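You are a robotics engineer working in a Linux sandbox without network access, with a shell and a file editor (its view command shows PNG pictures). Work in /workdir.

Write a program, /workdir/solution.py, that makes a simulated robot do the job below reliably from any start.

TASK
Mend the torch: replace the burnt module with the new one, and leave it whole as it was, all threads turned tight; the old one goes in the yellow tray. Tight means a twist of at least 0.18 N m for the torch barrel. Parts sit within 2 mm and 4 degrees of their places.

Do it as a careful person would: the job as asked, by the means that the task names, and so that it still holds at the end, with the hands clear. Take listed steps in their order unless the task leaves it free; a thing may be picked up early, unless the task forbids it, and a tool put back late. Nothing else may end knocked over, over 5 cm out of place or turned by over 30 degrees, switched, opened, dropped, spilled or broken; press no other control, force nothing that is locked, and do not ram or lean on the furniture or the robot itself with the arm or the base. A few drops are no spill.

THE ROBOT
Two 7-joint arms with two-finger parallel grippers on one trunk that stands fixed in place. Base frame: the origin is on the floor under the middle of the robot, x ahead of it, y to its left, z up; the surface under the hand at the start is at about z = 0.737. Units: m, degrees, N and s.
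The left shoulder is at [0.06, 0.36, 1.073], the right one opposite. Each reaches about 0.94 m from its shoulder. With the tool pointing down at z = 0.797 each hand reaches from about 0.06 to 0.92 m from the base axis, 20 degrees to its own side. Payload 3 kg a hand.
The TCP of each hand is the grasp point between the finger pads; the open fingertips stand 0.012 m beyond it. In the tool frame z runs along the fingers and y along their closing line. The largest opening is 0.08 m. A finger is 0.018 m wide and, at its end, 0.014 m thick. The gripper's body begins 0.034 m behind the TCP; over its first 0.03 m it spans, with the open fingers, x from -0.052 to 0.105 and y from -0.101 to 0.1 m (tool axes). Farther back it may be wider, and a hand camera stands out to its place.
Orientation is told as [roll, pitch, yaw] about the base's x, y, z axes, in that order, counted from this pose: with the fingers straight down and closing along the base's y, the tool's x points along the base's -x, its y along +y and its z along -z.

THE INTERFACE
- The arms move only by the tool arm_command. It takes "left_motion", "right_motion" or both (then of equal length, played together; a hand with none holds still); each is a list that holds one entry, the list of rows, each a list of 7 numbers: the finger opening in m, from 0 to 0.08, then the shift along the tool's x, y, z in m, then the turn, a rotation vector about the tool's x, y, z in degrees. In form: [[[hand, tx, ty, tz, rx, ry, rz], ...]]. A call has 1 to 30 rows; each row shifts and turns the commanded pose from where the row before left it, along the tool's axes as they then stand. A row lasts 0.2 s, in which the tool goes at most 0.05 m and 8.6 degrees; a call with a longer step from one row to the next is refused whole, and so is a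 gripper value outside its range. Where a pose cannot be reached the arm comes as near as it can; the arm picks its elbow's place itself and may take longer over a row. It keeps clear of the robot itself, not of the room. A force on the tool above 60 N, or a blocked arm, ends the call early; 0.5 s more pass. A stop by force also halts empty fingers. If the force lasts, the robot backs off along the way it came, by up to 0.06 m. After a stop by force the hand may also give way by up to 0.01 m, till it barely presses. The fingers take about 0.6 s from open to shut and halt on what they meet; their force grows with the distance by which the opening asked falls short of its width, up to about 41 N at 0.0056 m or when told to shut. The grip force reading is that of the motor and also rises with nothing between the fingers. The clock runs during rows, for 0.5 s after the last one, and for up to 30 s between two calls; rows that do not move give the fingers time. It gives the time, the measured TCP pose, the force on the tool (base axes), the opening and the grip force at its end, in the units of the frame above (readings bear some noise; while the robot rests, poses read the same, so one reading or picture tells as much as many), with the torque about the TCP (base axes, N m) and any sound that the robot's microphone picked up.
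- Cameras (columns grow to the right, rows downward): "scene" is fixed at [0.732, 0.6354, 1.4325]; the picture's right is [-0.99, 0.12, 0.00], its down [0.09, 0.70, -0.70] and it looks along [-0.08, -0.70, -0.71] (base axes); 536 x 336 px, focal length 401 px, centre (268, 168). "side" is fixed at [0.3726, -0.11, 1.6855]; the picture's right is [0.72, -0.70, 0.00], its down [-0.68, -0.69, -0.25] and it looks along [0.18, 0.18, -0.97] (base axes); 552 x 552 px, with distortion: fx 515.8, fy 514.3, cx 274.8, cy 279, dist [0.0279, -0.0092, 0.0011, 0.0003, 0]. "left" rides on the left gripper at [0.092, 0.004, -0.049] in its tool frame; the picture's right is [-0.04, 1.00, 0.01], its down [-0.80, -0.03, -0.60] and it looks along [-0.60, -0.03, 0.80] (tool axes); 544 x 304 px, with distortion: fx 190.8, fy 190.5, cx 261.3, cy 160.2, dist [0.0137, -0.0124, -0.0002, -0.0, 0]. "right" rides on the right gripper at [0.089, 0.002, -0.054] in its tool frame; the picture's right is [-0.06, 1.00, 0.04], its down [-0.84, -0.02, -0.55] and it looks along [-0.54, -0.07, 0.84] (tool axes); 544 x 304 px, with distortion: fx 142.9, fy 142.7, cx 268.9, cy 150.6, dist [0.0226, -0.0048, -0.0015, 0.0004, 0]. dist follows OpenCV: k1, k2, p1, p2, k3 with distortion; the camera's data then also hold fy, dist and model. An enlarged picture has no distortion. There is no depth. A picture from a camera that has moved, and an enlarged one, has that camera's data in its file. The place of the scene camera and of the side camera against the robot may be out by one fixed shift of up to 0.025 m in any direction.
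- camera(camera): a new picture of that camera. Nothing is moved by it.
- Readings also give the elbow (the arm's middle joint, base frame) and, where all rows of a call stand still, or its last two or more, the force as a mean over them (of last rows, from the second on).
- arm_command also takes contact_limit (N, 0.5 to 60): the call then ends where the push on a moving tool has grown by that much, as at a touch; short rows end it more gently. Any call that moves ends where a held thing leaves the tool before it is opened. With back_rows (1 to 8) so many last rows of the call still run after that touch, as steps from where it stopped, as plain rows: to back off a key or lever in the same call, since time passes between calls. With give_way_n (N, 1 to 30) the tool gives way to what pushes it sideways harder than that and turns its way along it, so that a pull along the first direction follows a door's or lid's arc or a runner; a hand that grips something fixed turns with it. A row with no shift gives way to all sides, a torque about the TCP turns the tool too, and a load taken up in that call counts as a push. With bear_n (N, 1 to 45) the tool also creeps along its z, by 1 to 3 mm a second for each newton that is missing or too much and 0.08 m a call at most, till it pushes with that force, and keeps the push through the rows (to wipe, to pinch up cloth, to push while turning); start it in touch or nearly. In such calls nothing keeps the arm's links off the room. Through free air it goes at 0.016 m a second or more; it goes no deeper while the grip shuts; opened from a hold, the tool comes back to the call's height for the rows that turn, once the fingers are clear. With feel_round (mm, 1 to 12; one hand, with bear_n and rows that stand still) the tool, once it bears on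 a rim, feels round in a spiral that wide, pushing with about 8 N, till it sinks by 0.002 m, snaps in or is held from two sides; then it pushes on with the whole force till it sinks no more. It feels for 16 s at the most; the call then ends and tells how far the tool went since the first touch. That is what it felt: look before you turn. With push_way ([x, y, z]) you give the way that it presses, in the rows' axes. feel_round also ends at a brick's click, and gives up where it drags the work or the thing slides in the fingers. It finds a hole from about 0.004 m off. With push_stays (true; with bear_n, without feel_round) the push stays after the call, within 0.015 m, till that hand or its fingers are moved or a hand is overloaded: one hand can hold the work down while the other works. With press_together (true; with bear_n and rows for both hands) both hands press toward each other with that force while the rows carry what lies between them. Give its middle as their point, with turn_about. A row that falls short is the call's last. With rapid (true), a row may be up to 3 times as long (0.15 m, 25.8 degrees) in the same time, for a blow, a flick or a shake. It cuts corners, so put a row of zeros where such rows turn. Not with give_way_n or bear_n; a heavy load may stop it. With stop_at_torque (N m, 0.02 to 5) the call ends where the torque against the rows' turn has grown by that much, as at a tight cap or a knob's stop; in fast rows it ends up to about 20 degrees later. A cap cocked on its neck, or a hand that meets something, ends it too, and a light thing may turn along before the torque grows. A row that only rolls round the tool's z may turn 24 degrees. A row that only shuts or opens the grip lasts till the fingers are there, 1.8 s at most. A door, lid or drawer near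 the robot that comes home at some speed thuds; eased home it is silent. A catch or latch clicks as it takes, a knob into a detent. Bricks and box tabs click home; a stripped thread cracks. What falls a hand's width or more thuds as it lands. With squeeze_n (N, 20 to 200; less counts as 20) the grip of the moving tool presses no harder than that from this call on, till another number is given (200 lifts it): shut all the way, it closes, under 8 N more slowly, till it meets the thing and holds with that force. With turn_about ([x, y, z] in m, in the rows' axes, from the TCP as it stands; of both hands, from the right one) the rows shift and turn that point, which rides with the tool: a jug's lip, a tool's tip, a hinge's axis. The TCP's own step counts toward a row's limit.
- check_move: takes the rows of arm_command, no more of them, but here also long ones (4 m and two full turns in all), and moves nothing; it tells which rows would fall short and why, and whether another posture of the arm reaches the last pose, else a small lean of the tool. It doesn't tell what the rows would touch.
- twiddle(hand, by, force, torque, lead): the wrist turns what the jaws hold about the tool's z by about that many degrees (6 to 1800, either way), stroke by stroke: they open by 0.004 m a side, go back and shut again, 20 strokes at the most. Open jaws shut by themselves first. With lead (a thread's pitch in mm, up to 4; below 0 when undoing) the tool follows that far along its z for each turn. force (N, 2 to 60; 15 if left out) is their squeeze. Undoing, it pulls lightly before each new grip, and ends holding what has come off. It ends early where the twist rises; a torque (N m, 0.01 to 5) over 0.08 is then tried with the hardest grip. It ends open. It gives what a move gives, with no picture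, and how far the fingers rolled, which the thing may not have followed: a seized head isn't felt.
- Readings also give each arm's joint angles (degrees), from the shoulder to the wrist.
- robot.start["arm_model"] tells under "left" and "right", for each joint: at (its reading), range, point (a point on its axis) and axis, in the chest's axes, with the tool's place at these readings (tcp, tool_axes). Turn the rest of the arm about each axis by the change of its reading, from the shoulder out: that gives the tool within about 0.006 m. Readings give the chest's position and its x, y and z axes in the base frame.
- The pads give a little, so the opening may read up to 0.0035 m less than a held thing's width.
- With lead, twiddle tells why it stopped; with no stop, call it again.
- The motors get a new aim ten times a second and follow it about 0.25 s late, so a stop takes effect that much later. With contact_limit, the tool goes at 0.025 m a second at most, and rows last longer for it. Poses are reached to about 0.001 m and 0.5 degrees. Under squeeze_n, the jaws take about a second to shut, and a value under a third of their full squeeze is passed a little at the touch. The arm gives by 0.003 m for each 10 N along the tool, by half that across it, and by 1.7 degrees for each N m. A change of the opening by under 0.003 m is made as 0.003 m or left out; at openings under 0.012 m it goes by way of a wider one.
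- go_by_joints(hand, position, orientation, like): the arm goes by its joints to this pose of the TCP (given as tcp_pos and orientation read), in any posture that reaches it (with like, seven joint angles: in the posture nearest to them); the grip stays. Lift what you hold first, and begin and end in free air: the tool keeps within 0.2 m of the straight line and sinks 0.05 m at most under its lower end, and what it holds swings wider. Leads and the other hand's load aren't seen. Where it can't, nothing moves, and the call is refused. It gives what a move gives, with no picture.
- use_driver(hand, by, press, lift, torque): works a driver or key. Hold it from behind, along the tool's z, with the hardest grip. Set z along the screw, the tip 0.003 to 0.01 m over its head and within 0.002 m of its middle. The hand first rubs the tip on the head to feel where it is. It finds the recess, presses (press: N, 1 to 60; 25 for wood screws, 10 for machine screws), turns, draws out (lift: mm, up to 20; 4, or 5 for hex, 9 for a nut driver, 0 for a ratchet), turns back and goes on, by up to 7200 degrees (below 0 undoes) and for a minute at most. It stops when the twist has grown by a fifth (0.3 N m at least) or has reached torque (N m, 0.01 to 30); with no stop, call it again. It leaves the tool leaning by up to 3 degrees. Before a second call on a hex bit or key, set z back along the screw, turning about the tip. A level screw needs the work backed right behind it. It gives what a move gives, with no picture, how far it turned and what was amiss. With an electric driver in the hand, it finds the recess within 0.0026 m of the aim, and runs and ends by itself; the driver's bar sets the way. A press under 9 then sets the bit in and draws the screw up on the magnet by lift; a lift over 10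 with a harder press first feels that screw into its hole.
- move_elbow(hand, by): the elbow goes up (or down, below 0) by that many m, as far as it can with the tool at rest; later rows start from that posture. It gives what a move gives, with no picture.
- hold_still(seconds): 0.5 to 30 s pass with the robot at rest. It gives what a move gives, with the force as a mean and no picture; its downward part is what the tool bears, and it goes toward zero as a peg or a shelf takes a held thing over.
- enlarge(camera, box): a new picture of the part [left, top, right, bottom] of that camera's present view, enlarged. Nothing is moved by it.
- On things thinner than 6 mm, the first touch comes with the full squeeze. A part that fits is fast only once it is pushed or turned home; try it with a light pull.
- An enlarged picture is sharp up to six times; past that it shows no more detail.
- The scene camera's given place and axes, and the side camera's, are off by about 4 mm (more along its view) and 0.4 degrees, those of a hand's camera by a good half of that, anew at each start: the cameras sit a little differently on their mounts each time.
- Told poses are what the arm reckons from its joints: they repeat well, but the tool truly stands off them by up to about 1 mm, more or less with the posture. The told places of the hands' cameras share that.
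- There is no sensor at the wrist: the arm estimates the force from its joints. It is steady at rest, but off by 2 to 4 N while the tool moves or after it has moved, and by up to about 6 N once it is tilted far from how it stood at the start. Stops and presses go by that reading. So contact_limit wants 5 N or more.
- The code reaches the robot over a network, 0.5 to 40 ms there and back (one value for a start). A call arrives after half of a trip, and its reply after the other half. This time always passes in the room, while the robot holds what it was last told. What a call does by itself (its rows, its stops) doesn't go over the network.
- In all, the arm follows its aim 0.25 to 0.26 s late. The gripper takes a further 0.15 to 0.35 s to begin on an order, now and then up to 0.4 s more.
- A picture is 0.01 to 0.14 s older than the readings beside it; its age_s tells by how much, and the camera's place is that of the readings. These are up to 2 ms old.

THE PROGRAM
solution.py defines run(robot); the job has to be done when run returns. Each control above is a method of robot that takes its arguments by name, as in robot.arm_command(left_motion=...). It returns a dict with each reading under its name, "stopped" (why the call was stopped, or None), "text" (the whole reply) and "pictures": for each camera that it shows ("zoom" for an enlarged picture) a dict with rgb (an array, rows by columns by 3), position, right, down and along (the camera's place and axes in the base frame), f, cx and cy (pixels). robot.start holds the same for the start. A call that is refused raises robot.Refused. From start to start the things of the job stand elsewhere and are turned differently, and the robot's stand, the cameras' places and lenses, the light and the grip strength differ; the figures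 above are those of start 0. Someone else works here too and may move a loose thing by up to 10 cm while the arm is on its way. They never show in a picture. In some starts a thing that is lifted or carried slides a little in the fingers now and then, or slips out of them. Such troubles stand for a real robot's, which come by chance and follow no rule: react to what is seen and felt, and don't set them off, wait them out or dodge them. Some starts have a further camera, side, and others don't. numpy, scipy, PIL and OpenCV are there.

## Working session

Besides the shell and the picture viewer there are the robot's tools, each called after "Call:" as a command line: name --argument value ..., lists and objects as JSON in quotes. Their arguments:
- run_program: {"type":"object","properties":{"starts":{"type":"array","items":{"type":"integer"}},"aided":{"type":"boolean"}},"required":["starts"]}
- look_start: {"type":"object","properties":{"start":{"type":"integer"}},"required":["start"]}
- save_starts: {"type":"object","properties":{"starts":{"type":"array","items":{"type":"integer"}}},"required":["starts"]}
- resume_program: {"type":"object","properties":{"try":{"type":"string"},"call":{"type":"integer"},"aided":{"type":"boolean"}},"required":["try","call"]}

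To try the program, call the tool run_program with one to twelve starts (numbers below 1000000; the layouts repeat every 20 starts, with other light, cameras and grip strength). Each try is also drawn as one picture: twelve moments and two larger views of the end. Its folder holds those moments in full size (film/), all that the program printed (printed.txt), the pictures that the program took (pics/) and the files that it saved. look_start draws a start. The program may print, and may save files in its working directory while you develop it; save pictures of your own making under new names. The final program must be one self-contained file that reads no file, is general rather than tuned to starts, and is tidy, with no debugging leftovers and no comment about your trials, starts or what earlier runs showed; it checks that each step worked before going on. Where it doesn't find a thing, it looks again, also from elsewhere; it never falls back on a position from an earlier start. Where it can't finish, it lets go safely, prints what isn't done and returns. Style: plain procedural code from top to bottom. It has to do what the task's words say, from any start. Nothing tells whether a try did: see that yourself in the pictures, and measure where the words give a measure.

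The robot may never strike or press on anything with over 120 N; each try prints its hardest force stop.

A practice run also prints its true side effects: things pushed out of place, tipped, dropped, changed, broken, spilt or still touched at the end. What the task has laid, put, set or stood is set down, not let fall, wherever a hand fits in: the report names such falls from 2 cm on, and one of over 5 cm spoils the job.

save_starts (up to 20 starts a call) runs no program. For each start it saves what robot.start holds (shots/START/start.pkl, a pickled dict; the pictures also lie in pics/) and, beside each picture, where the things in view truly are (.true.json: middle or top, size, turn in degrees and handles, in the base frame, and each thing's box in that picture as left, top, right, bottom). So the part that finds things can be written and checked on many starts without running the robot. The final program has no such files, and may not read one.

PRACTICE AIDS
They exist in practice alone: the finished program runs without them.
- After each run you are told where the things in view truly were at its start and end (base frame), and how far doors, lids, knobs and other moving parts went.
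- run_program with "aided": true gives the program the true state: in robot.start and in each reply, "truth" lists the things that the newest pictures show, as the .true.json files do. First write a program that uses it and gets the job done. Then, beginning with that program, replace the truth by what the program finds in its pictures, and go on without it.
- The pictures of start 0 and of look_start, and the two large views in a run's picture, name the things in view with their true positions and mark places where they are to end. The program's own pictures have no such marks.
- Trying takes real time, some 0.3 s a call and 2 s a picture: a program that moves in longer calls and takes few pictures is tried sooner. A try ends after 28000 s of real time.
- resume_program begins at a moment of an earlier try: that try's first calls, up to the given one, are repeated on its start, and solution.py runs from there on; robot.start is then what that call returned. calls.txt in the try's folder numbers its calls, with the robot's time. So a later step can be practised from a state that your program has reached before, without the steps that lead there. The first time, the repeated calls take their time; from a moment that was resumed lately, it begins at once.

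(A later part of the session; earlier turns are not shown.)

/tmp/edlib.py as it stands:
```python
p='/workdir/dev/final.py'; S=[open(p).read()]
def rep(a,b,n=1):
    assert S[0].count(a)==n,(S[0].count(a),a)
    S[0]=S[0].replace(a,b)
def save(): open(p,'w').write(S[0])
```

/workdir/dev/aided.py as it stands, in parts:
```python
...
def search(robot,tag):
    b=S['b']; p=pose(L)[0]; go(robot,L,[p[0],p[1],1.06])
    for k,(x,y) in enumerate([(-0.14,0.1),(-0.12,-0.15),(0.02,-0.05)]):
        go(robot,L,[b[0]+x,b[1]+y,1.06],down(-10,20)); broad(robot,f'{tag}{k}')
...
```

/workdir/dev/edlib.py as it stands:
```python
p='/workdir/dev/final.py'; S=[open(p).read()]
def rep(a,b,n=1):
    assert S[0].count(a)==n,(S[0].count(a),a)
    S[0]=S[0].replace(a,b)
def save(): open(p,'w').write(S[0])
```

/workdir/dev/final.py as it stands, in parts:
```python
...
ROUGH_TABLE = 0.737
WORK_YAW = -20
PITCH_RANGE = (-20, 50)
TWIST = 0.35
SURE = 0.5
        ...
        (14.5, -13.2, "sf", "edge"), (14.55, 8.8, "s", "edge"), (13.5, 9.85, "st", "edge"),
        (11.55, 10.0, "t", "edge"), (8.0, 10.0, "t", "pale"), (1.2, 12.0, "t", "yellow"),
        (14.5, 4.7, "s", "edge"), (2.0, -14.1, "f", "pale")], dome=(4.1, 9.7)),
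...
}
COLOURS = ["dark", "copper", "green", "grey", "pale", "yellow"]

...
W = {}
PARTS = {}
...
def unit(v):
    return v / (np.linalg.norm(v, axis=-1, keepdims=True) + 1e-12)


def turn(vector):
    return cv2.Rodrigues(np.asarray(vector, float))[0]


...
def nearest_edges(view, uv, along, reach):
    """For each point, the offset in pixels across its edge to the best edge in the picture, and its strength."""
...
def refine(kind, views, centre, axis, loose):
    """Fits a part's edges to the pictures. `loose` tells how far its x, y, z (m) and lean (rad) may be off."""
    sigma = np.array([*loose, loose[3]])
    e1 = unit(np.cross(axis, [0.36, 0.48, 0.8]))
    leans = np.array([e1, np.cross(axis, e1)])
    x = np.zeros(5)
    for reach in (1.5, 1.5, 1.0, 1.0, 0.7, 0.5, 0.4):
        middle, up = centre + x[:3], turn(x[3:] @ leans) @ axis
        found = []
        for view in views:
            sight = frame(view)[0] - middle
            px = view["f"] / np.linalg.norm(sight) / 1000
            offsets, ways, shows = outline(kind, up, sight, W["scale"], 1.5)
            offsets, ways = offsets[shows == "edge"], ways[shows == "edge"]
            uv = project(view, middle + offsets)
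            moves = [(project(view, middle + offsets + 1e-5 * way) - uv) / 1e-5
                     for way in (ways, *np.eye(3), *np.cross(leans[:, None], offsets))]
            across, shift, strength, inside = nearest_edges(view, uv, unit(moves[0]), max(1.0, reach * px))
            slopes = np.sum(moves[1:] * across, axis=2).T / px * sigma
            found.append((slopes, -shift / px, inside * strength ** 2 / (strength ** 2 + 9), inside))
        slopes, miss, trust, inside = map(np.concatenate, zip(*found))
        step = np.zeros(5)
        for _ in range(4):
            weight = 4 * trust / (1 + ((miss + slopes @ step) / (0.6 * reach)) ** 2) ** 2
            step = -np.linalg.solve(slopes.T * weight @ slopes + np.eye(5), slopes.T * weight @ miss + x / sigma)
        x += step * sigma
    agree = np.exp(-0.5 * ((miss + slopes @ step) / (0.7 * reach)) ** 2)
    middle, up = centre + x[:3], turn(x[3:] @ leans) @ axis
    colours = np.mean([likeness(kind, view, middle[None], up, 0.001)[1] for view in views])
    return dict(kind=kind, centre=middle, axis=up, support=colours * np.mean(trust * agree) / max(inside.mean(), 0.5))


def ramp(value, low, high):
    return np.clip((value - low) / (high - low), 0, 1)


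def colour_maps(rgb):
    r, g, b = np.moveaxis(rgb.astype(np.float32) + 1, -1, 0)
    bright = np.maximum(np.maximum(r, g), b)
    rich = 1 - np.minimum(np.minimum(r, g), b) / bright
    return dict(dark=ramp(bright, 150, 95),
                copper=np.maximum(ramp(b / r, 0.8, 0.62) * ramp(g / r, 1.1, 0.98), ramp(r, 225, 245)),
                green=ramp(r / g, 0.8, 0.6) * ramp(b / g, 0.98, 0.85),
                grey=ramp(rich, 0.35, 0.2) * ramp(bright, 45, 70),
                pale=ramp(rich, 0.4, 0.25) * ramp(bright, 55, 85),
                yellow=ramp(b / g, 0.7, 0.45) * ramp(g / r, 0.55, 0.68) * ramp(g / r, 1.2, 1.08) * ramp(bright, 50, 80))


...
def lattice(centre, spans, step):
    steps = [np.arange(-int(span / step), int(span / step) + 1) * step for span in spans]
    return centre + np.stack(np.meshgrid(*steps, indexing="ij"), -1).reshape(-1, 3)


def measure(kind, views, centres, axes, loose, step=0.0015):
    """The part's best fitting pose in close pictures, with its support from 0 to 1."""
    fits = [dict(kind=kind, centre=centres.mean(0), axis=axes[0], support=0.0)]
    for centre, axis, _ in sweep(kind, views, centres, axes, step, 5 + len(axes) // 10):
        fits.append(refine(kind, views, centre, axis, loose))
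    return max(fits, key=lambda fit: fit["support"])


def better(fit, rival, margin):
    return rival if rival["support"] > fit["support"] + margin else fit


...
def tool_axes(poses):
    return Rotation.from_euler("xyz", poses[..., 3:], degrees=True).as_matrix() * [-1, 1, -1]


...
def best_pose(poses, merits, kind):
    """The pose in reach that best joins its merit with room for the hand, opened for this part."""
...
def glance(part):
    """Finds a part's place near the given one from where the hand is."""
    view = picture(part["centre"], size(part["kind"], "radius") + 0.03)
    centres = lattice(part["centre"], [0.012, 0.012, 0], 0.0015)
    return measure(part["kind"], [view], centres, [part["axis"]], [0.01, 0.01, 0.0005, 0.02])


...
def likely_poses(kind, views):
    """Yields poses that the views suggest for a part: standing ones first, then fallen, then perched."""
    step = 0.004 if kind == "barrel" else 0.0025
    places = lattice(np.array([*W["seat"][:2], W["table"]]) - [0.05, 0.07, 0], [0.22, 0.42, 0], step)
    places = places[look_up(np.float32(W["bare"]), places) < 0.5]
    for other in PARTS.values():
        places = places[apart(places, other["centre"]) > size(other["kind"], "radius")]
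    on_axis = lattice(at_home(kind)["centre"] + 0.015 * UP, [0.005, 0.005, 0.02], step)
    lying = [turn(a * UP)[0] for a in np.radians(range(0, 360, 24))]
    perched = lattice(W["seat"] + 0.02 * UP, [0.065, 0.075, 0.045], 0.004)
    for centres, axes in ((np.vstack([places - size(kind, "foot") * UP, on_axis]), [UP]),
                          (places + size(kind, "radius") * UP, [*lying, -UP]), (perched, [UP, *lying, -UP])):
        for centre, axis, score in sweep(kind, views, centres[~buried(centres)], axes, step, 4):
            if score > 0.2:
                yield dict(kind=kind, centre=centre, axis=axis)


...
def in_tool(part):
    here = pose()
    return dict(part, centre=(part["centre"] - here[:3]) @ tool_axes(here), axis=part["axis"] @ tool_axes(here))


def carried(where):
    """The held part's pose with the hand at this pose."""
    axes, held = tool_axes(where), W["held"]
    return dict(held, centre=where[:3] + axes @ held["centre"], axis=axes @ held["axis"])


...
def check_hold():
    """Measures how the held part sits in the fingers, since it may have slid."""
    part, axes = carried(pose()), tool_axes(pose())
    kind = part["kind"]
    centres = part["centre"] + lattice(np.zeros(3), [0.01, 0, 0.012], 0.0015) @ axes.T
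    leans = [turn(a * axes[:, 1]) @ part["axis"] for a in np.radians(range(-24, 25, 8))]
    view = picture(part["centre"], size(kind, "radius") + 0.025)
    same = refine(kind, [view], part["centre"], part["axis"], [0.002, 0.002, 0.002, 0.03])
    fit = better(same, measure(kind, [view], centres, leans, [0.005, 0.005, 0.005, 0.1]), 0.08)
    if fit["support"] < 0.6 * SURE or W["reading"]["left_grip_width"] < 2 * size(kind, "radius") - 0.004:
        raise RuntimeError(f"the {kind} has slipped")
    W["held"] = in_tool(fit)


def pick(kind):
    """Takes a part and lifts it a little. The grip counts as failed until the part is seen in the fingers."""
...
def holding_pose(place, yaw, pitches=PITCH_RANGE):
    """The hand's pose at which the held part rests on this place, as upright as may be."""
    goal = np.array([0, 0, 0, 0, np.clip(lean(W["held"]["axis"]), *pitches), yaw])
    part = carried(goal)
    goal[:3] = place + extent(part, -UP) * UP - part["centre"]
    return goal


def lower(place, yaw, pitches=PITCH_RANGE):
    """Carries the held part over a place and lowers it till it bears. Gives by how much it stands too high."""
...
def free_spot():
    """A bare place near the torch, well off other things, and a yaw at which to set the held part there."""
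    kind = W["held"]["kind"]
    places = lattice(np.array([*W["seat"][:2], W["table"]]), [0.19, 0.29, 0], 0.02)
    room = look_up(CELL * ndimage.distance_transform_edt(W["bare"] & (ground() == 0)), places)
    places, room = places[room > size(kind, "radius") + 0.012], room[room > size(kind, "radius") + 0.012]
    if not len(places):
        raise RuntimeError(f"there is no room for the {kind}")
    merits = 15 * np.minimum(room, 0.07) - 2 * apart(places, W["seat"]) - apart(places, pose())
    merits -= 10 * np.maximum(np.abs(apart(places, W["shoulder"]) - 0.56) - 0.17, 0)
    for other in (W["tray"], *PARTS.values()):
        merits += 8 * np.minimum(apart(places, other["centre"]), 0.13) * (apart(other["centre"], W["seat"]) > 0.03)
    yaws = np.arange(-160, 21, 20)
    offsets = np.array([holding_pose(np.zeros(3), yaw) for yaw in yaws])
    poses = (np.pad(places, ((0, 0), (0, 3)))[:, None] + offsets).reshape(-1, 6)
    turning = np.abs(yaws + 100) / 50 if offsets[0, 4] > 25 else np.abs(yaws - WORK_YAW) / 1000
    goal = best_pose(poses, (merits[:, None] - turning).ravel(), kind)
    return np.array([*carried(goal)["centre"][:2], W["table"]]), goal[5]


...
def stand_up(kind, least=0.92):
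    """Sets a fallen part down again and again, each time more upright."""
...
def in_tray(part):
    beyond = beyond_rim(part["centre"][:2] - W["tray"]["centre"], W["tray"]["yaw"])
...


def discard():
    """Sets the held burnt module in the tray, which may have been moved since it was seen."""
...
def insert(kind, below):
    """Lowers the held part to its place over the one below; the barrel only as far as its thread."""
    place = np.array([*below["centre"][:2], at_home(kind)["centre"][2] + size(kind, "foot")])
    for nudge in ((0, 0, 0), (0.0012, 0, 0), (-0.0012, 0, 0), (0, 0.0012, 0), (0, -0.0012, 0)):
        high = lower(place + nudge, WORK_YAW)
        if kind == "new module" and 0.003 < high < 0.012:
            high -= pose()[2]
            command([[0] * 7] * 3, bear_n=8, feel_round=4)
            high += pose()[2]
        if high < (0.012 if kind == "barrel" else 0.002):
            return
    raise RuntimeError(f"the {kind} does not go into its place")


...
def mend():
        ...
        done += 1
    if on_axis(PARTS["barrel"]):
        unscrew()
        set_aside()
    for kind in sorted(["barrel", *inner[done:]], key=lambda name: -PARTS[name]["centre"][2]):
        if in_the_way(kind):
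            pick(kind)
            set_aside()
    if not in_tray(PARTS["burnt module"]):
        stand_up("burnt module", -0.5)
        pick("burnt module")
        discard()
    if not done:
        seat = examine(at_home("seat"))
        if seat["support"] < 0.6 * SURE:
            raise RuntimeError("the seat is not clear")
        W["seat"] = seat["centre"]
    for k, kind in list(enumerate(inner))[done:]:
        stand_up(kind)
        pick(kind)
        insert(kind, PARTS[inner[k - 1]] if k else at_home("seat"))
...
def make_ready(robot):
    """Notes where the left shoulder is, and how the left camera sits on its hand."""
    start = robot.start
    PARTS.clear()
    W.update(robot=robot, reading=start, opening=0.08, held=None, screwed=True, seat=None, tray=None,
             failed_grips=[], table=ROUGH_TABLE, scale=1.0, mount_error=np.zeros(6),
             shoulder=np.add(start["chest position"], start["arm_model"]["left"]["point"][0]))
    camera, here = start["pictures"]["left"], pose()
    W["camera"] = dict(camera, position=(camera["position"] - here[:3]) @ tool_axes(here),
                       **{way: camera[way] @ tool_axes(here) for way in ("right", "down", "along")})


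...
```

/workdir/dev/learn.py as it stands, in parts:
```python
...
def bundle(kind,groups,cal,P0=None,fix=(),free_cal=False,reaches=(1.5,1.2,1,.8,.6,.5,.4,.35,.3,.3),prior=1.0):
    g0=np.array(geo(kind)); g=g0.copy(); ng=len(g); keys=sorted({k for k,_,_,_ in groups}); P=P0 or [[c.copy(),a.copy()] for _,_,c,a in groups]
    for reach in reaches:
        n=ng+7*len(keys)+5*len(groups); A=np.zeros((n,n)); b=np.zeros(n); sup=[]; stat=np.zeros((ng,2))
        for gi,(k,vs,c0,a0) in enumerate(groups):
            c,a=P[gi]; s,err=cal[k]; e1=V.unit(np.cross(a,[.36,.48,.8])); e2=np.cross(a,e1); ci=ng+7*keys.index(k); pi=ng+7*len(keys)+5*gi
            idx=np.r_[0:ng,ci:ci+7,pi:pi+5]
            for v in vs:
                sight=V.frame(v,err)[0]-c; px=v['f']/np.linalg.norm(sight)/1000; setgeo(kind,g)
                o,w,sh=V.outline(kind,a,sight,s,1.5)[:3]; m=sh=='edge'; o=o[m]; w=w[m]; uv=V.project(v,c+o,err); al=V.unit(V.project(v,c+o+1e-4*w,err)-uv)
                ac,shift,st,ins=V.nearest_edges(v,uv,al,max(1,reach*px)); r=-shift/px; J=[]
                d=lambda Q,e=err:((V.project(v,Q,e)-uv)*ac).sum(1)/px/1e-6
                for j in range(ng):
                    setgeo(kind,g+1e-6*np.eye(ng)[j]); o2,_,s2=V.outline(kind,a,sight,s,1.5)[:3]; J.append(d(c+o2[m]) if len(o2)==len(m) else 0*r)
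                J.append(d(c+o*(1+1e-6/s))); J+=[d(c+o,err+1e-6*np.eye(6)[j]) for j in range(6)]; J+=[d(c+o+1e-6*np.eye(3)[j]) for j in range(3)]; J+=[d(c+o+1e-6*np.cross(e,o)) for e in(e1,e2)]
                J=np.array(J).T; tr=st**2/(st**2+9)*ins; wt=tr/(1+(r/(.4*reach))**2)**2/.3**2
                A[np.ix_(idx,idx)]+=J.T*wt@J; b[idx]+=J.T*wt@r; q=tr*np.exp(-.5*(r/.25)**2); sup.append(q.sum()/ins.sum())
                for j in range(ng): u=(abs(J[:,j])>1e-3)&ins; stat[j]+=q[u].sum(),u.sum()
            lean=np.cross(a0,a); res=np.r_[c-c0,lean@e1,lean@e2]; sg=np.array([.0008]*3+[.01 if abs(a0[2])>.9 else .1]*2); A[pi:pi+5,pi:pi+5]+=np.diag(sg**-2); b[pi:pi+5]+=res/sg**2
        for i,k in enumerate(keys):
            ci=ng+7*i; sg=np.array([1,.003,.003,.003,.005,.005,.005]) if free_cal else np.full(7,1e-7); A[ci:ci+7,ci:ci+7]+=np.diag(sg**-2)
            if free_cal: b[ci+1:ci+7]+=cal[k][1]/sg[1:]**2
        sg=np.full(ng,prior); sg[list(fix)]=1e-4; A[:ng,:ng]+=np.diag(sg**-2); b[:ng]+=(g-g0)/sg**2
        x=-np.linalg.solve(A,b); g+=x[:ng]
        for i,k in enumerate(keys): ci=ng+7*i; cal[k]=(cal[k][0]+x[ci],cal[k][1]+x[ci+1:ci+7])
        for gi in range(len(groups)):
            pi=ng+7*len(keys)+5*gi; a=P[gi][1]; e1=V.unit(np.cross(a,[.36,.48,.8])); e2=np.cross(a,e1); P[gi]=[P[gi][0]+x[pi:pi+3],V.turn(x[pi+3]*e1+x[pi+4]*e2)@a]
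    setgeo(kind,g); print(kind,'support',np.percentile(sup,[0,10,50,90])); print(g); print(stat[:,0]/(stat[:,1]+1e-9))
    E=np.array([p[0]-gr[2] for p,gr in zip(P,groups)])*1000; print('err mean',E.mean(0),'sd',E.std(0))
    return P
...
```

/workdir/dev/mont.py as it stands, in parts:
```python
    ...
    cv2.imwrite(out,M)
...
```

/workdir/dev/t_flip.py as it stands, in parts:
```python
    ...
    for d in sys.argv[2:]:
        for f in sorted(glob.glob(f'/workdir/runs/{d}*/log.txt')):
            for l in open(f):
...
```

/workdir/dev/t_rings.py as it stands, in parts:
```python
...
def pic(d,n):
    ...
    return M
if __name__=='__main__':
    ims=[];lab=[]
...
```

View /workdir/dev/m2.png

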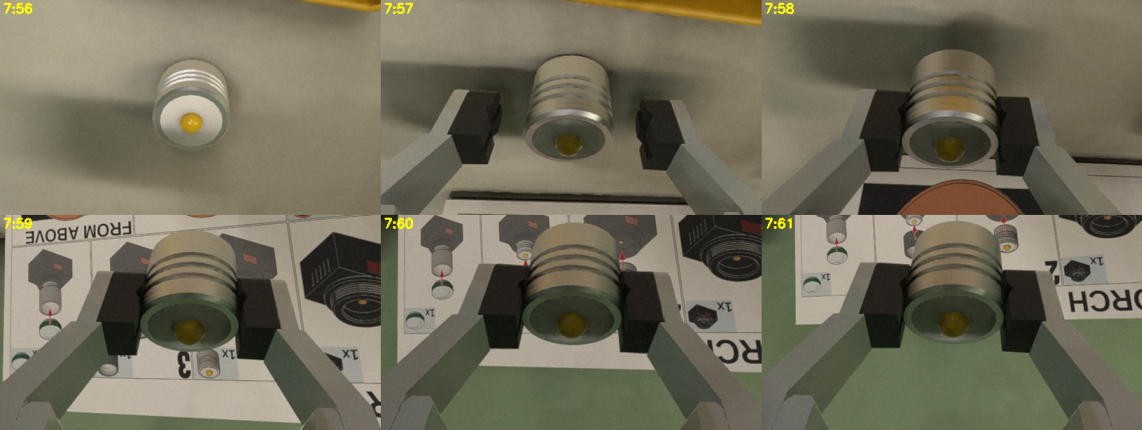

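```bash
cd /workdir && cat > /tmp/ed.py <<'E'
import sys; sys.path.insert(0,'/workdir/dev')
from edlib import *
rep('(8.0, 10.0, "t", "pale")','(8.0, 10.0, "t", "plain")')
rep('COLOURS = ["dark", "copper", "green", "grey", "pale", "yellow"]','COLOURS = ["dark", "copper", "green", "grey", "pale", "plain", "yellow"]')
rep('''                yellow=ramp(b / g, 0.7, 0.45) * ramp(g / r, 0.55, 0.68) * ramp(g / r, 1.2, 1.08) * ramp(bright, 50, 80))''',
'''                plain=ramp(rich, 0.6, 0.45),
                yellow=ramp(b / g, 0.7, 0.45) * ramp(g / r, 0.55, 0.68) * ramp(g / r, 1.2, 1.08) * ramp(g - b, 20, 40))''')
# sideways aim error
rep('''    """Fits a part's edges to the pictures. `loose` tells how far its x, y, z (m) and lean (rad) may be off."""
    sigma = np.array([*loose, loose[3]])''','''    """Fits a part's edges to the pictures. `loose` tells how far its x, y, z (m) and lean (rad) may be off.

    The unknowns are its shift, its two leans, and how far the camera aims to a side."""
    sigma = np.array([*loose, loose[3], 0.001])''')
rep('''    x = np.zeros(5)
''','''    x = np.zeros(6)
''')
rep('turn(x[3:] @ leans) @ axis','turn(x[3:5] @ leans) @ axis',2)
rep('''            across, shift, strength, inside = nearest_edges(view, uv, unit(moves[0]), max(1.0, reach * px))
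            slopes = np.sum(moves[1:] * across, axis=2).T / px * sigma
''','''            moves.append(np.full(uv.shape, [view["f"], 0]))
            uv += x[5] * moves[-1]
            across, shift, strength, inside = nearest_edges(view, uv, unit(moves[0]), max(1.0, reach * px))
            slopes = np.sum(moves[1:] * across, axis=2).T / px * sigma
''')
rep('step = np.zeros(5)','step = np.zeros(6)')
rep('np.eye(5)','np.eye(6)')
rep('''    centres = lattice(part["centre"], [0.012, 0.012, 0], 0.0015)
    return measure(part["kind"], [view], centres, [part["axis"]], [0.01, 0.01, 0.0005, 0.02])''',
'''    centres = lattice(part["centre"], [0.012, 0.012, 0.002], 0.0015)
    return measure(part["kind"], [view], centres, [part["axis"]], [0.01, 0.01, 0.001, 0.02])''')
rep('''    same = refine(kind, [view], part["centre"], part["axis"], [0.002, 0.002, 0.002, 0.03])
    fit = better(same, measure(kind, [view], centres, leans, [0.005, 0.005, 0.005, 0.1]), 0.08)
''','''    fit = refine(kind, [view], part["centre"], part["axis"], [0.002, 0.002, 0.002, 0.03])
    fit = better(fit, measure(kind, [view], centres, [part["axis"]], [0.005, 0.005, 0.005, 0.03]), 0.06)
    fit = better(fit, measure(kind, [view], centres, leans, [0.005, 0.005, 0.005, 0.1]), 0.15)
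''')
rep('''    for nudge in ((0, 0, 0), (0.0012, 0, 0), (-0.0012, 0, 0), (0, 0.0012, 0), (0, -0.0012, 0)):
        high = lower(place + nudge, WORK_YAW)
''','''    goal = best_pose(np.array([holding_pose(place, yaw) for yaw in YAWS]), -np.abs(YAWS - WORK_YAW) / 200, kind)
    for nudge in ((0, 0, 0), (0.0012, 0, 0), (-0.0012, 0, 0), (0, 0.0012, 0), (0, -0.0012, 0)):
        high = lower(place + nudge, goal[5])
''')
rep('''    yaws = np.arange(-160, 21, 20)
    offsets = np.array([holding_pose(np.zeros(3), yaw) for yaw in yaws])''','''    offsets = np.array([holding_pose(np.zeros(3), yaw) for yaw in YAWS])''')
rep('turning = np.abs(yaws + 100) / 50 if offsets[0, 4] > 25 else np.abs(yaws - WORK_YAW) / 1000','turning = np.abs(YAWS + 100) / 50 if offsets[0, 4] > 25 else np.abs(YAWS - WORK_YAW) / 1000')
rep('WORK_YAW = -20\n','WORK_YAW = -20\nYAWS = np.arange(-160, 21, 20)\n')
rep('''    if not in_tray(PARTS["burnt module"]):
        stand_up("burnt module", -0.5)
        pick("burnt module")
        discard()
''','''    fell_in = not W["discarded"] and len(W["failed_grips"]) < 3
    if fell_in or not in_tray(PARTS["burnt module"]):
        stand_up("burnt module", -0.5)
        pick("burnt module")
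        discard()
        W["discarded"] = True
''')
rep('fell_in','to_set_down',2)
rep('''             failed_grips=[], table=''','''             discarded=False, failed_grips=[], table=''')
rep('if score > 0.2:','if score > 0.3:')
save()
E
python3 /tmp/ed.py
cat > dev/t_single.py <<'E'
# re-runs check_hold / glance on logged single pictures, from the true pose (plus a wrong prior), against the truth
import sys,re,glob,collections; sys.path.insert(0,'/workdir/dev')
from t_rings import *
from multiprocessing import Pool
def job(a):
    d,n,kind,c,held=a; v=pic(d,n); F.W.update(v['W'],reading=dict(left_grip_width=.07)); F.picture=lambda *a:v; F.pose=lambda:v['pose']
    c=c/1000+[0,0,F.W['table']]; out=[]
    for off,tl in (((0,0,0),0),((.001,0,.006),0),((0,0,.002),14)) if held else (((.003,.002,0),0),((.002,-.002,.003),0)):
        part=dict(kind=kind,centre=c+off,axis=F.turn(np.radians(tl)*F.tool_axes(v['pose'])[:,1])@F.UP)
        try:
            if held: F.W['held']=F.in_tool(part); F.check_hold(); f=F.carried(v['pose'])
            else: f=F.glance(part)
            out.append((f['support'],np.linalg.norm((f['centre']-c)[:2])*1e3,abs(f['centre']-c)[2]*1e3,np.degrees(np.arccos(min(1,f['axis'][2])))))
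        except RuntimeError: out.append((0,99,99,99))
    return d,n,kind,held,np.array(out)
if __name__=='__main__':
    J=[]
    for d in sys.argv[1:]:
        for f in sorted(glob.glob(f'/workdir/runs/{d}*/log.txt')):
            for l in open(f):
                m=re.search(r' p(\d+) measure v1 a(?:7|1(?! HELD)) (HELD )?(.*) sup (\S+) at \[(.*?)\].*err \[(.*?)\] true tilt ([01]) ',l)
                if not m or int(m[1])<20: continue
                c,e=np.array(m[5].split(),float),np.array(m[6].split(),float)
                if np.linalg.norm(e)<12 and float(m[4])>.1: J.append((f.split('/')[-2],int(m[1]),m[3],c-e,bool(m[2])))
    R=Pool(2).map(job,J); G=collections.defaultdict(list); bad=[]
    for r in R:
        G[r[2],r[3]].append(r[4])
        for k,o in enumerate(r[4]):
            if o[1]>3.2 or o[2]>4 or o[3]>5: bad.append(f"{r[0][2:].replace('_start','_')}:{r[1]} {r[2][:5]} {'H' if r[3] else 'G'}{k} {o.round(1).tolist()}")
    print(len(bad),'bad:','; '.join(bad[:24]))
    for k,v in sorted(G.items()): v=np.array(v); print(k,len(v),'sup min/med',v[:,0,0].min().round(2),np.median(v[:,0,0]).round(2),'xy90',np.percentile(v[:,:,1],90,axis=0).round(1),'tilt90',np.percentile(v[:,:,3],90,axis=0).round(1))
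E
time python3 dev/t_single.py 030 032; python3 dev/overlay.py 032_start1 26 "new module" | head -1
```

```text
11 bad: 0_19:45 burnt H2 [0.7, 0.6, 1.0, 9.3]; 0_25:43 burnt G0 [0.5, 3.8, 1.7, 1.2]; 0_25:45 burnt H2 [0.6, 6.1, 7.2, 14.5]; 0_34:43 burnt G1 [0.5, 4.3, 2.3, 1.3]; 0_34:47 burnt H2 [0.6, 4.9, 2.8, 14.2]; 0_39:47 burnt H2 [0.6, 0.9, 0.7, 10.2]; 2_4:28 barre G1 [0.5, 4.3, 0.5, 1.4]; 2_4:50 barre G1 [0.5, 4.2, 0.1, 1.4]; 2_5:70 new m G1 [0.7, 0.8, 4.0, 0.5]; 2_6:43 burnt G0 [0.5, 7.0, 1.6, 0.3]; 2_6:47 burnt H2 [0.7, 0.5, 1.1, 10.8]
('barrel', False) 58 sup min/med 0.68 0.83 xy90 [0.9 1. ] tilt90 [0.3 0.3]
('barrel', True) 55 sup min/med 0.73 0.86 xy90 [1. 1. 1.] tilt90 [0.6 0.6 0.6]
('burnt module', False) 24 sup min/med 0.5 0.64 xy90 [1.8 2.4] tilt90 [0.8 0.8]
('burnt module', True) 23 sup min/med 0.67 0.76 xy90 [1.  1.1 1.1] tilt90 [ 1.1  1.  10.7]
('new module', False) 24 sup min/med 0.71 0.85 xy90 [1.2 1.1] tilt90 [0.3 0.3]
('new module', True) 24 sup min/med 0.72 0.81 xy90 [1. 1. 1.] tilt90 [0.6 0.6 0.6]
('optics', False) 54 sup min/med 0.63 0.85 xy90 [1.  1.1] tilt90 [0.7 0.6]
('optics', True) 51 sup min/med 0.69 0.81 xy90 [1.2 1.2 1.2] tilt90 [0.9 1.  0.9]
[-0.3  0.4  3.4] [-0.    0.01  1.  ] 0.73
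real	0m50.057s
user	1m35.600s
sys	0m2.025s
```

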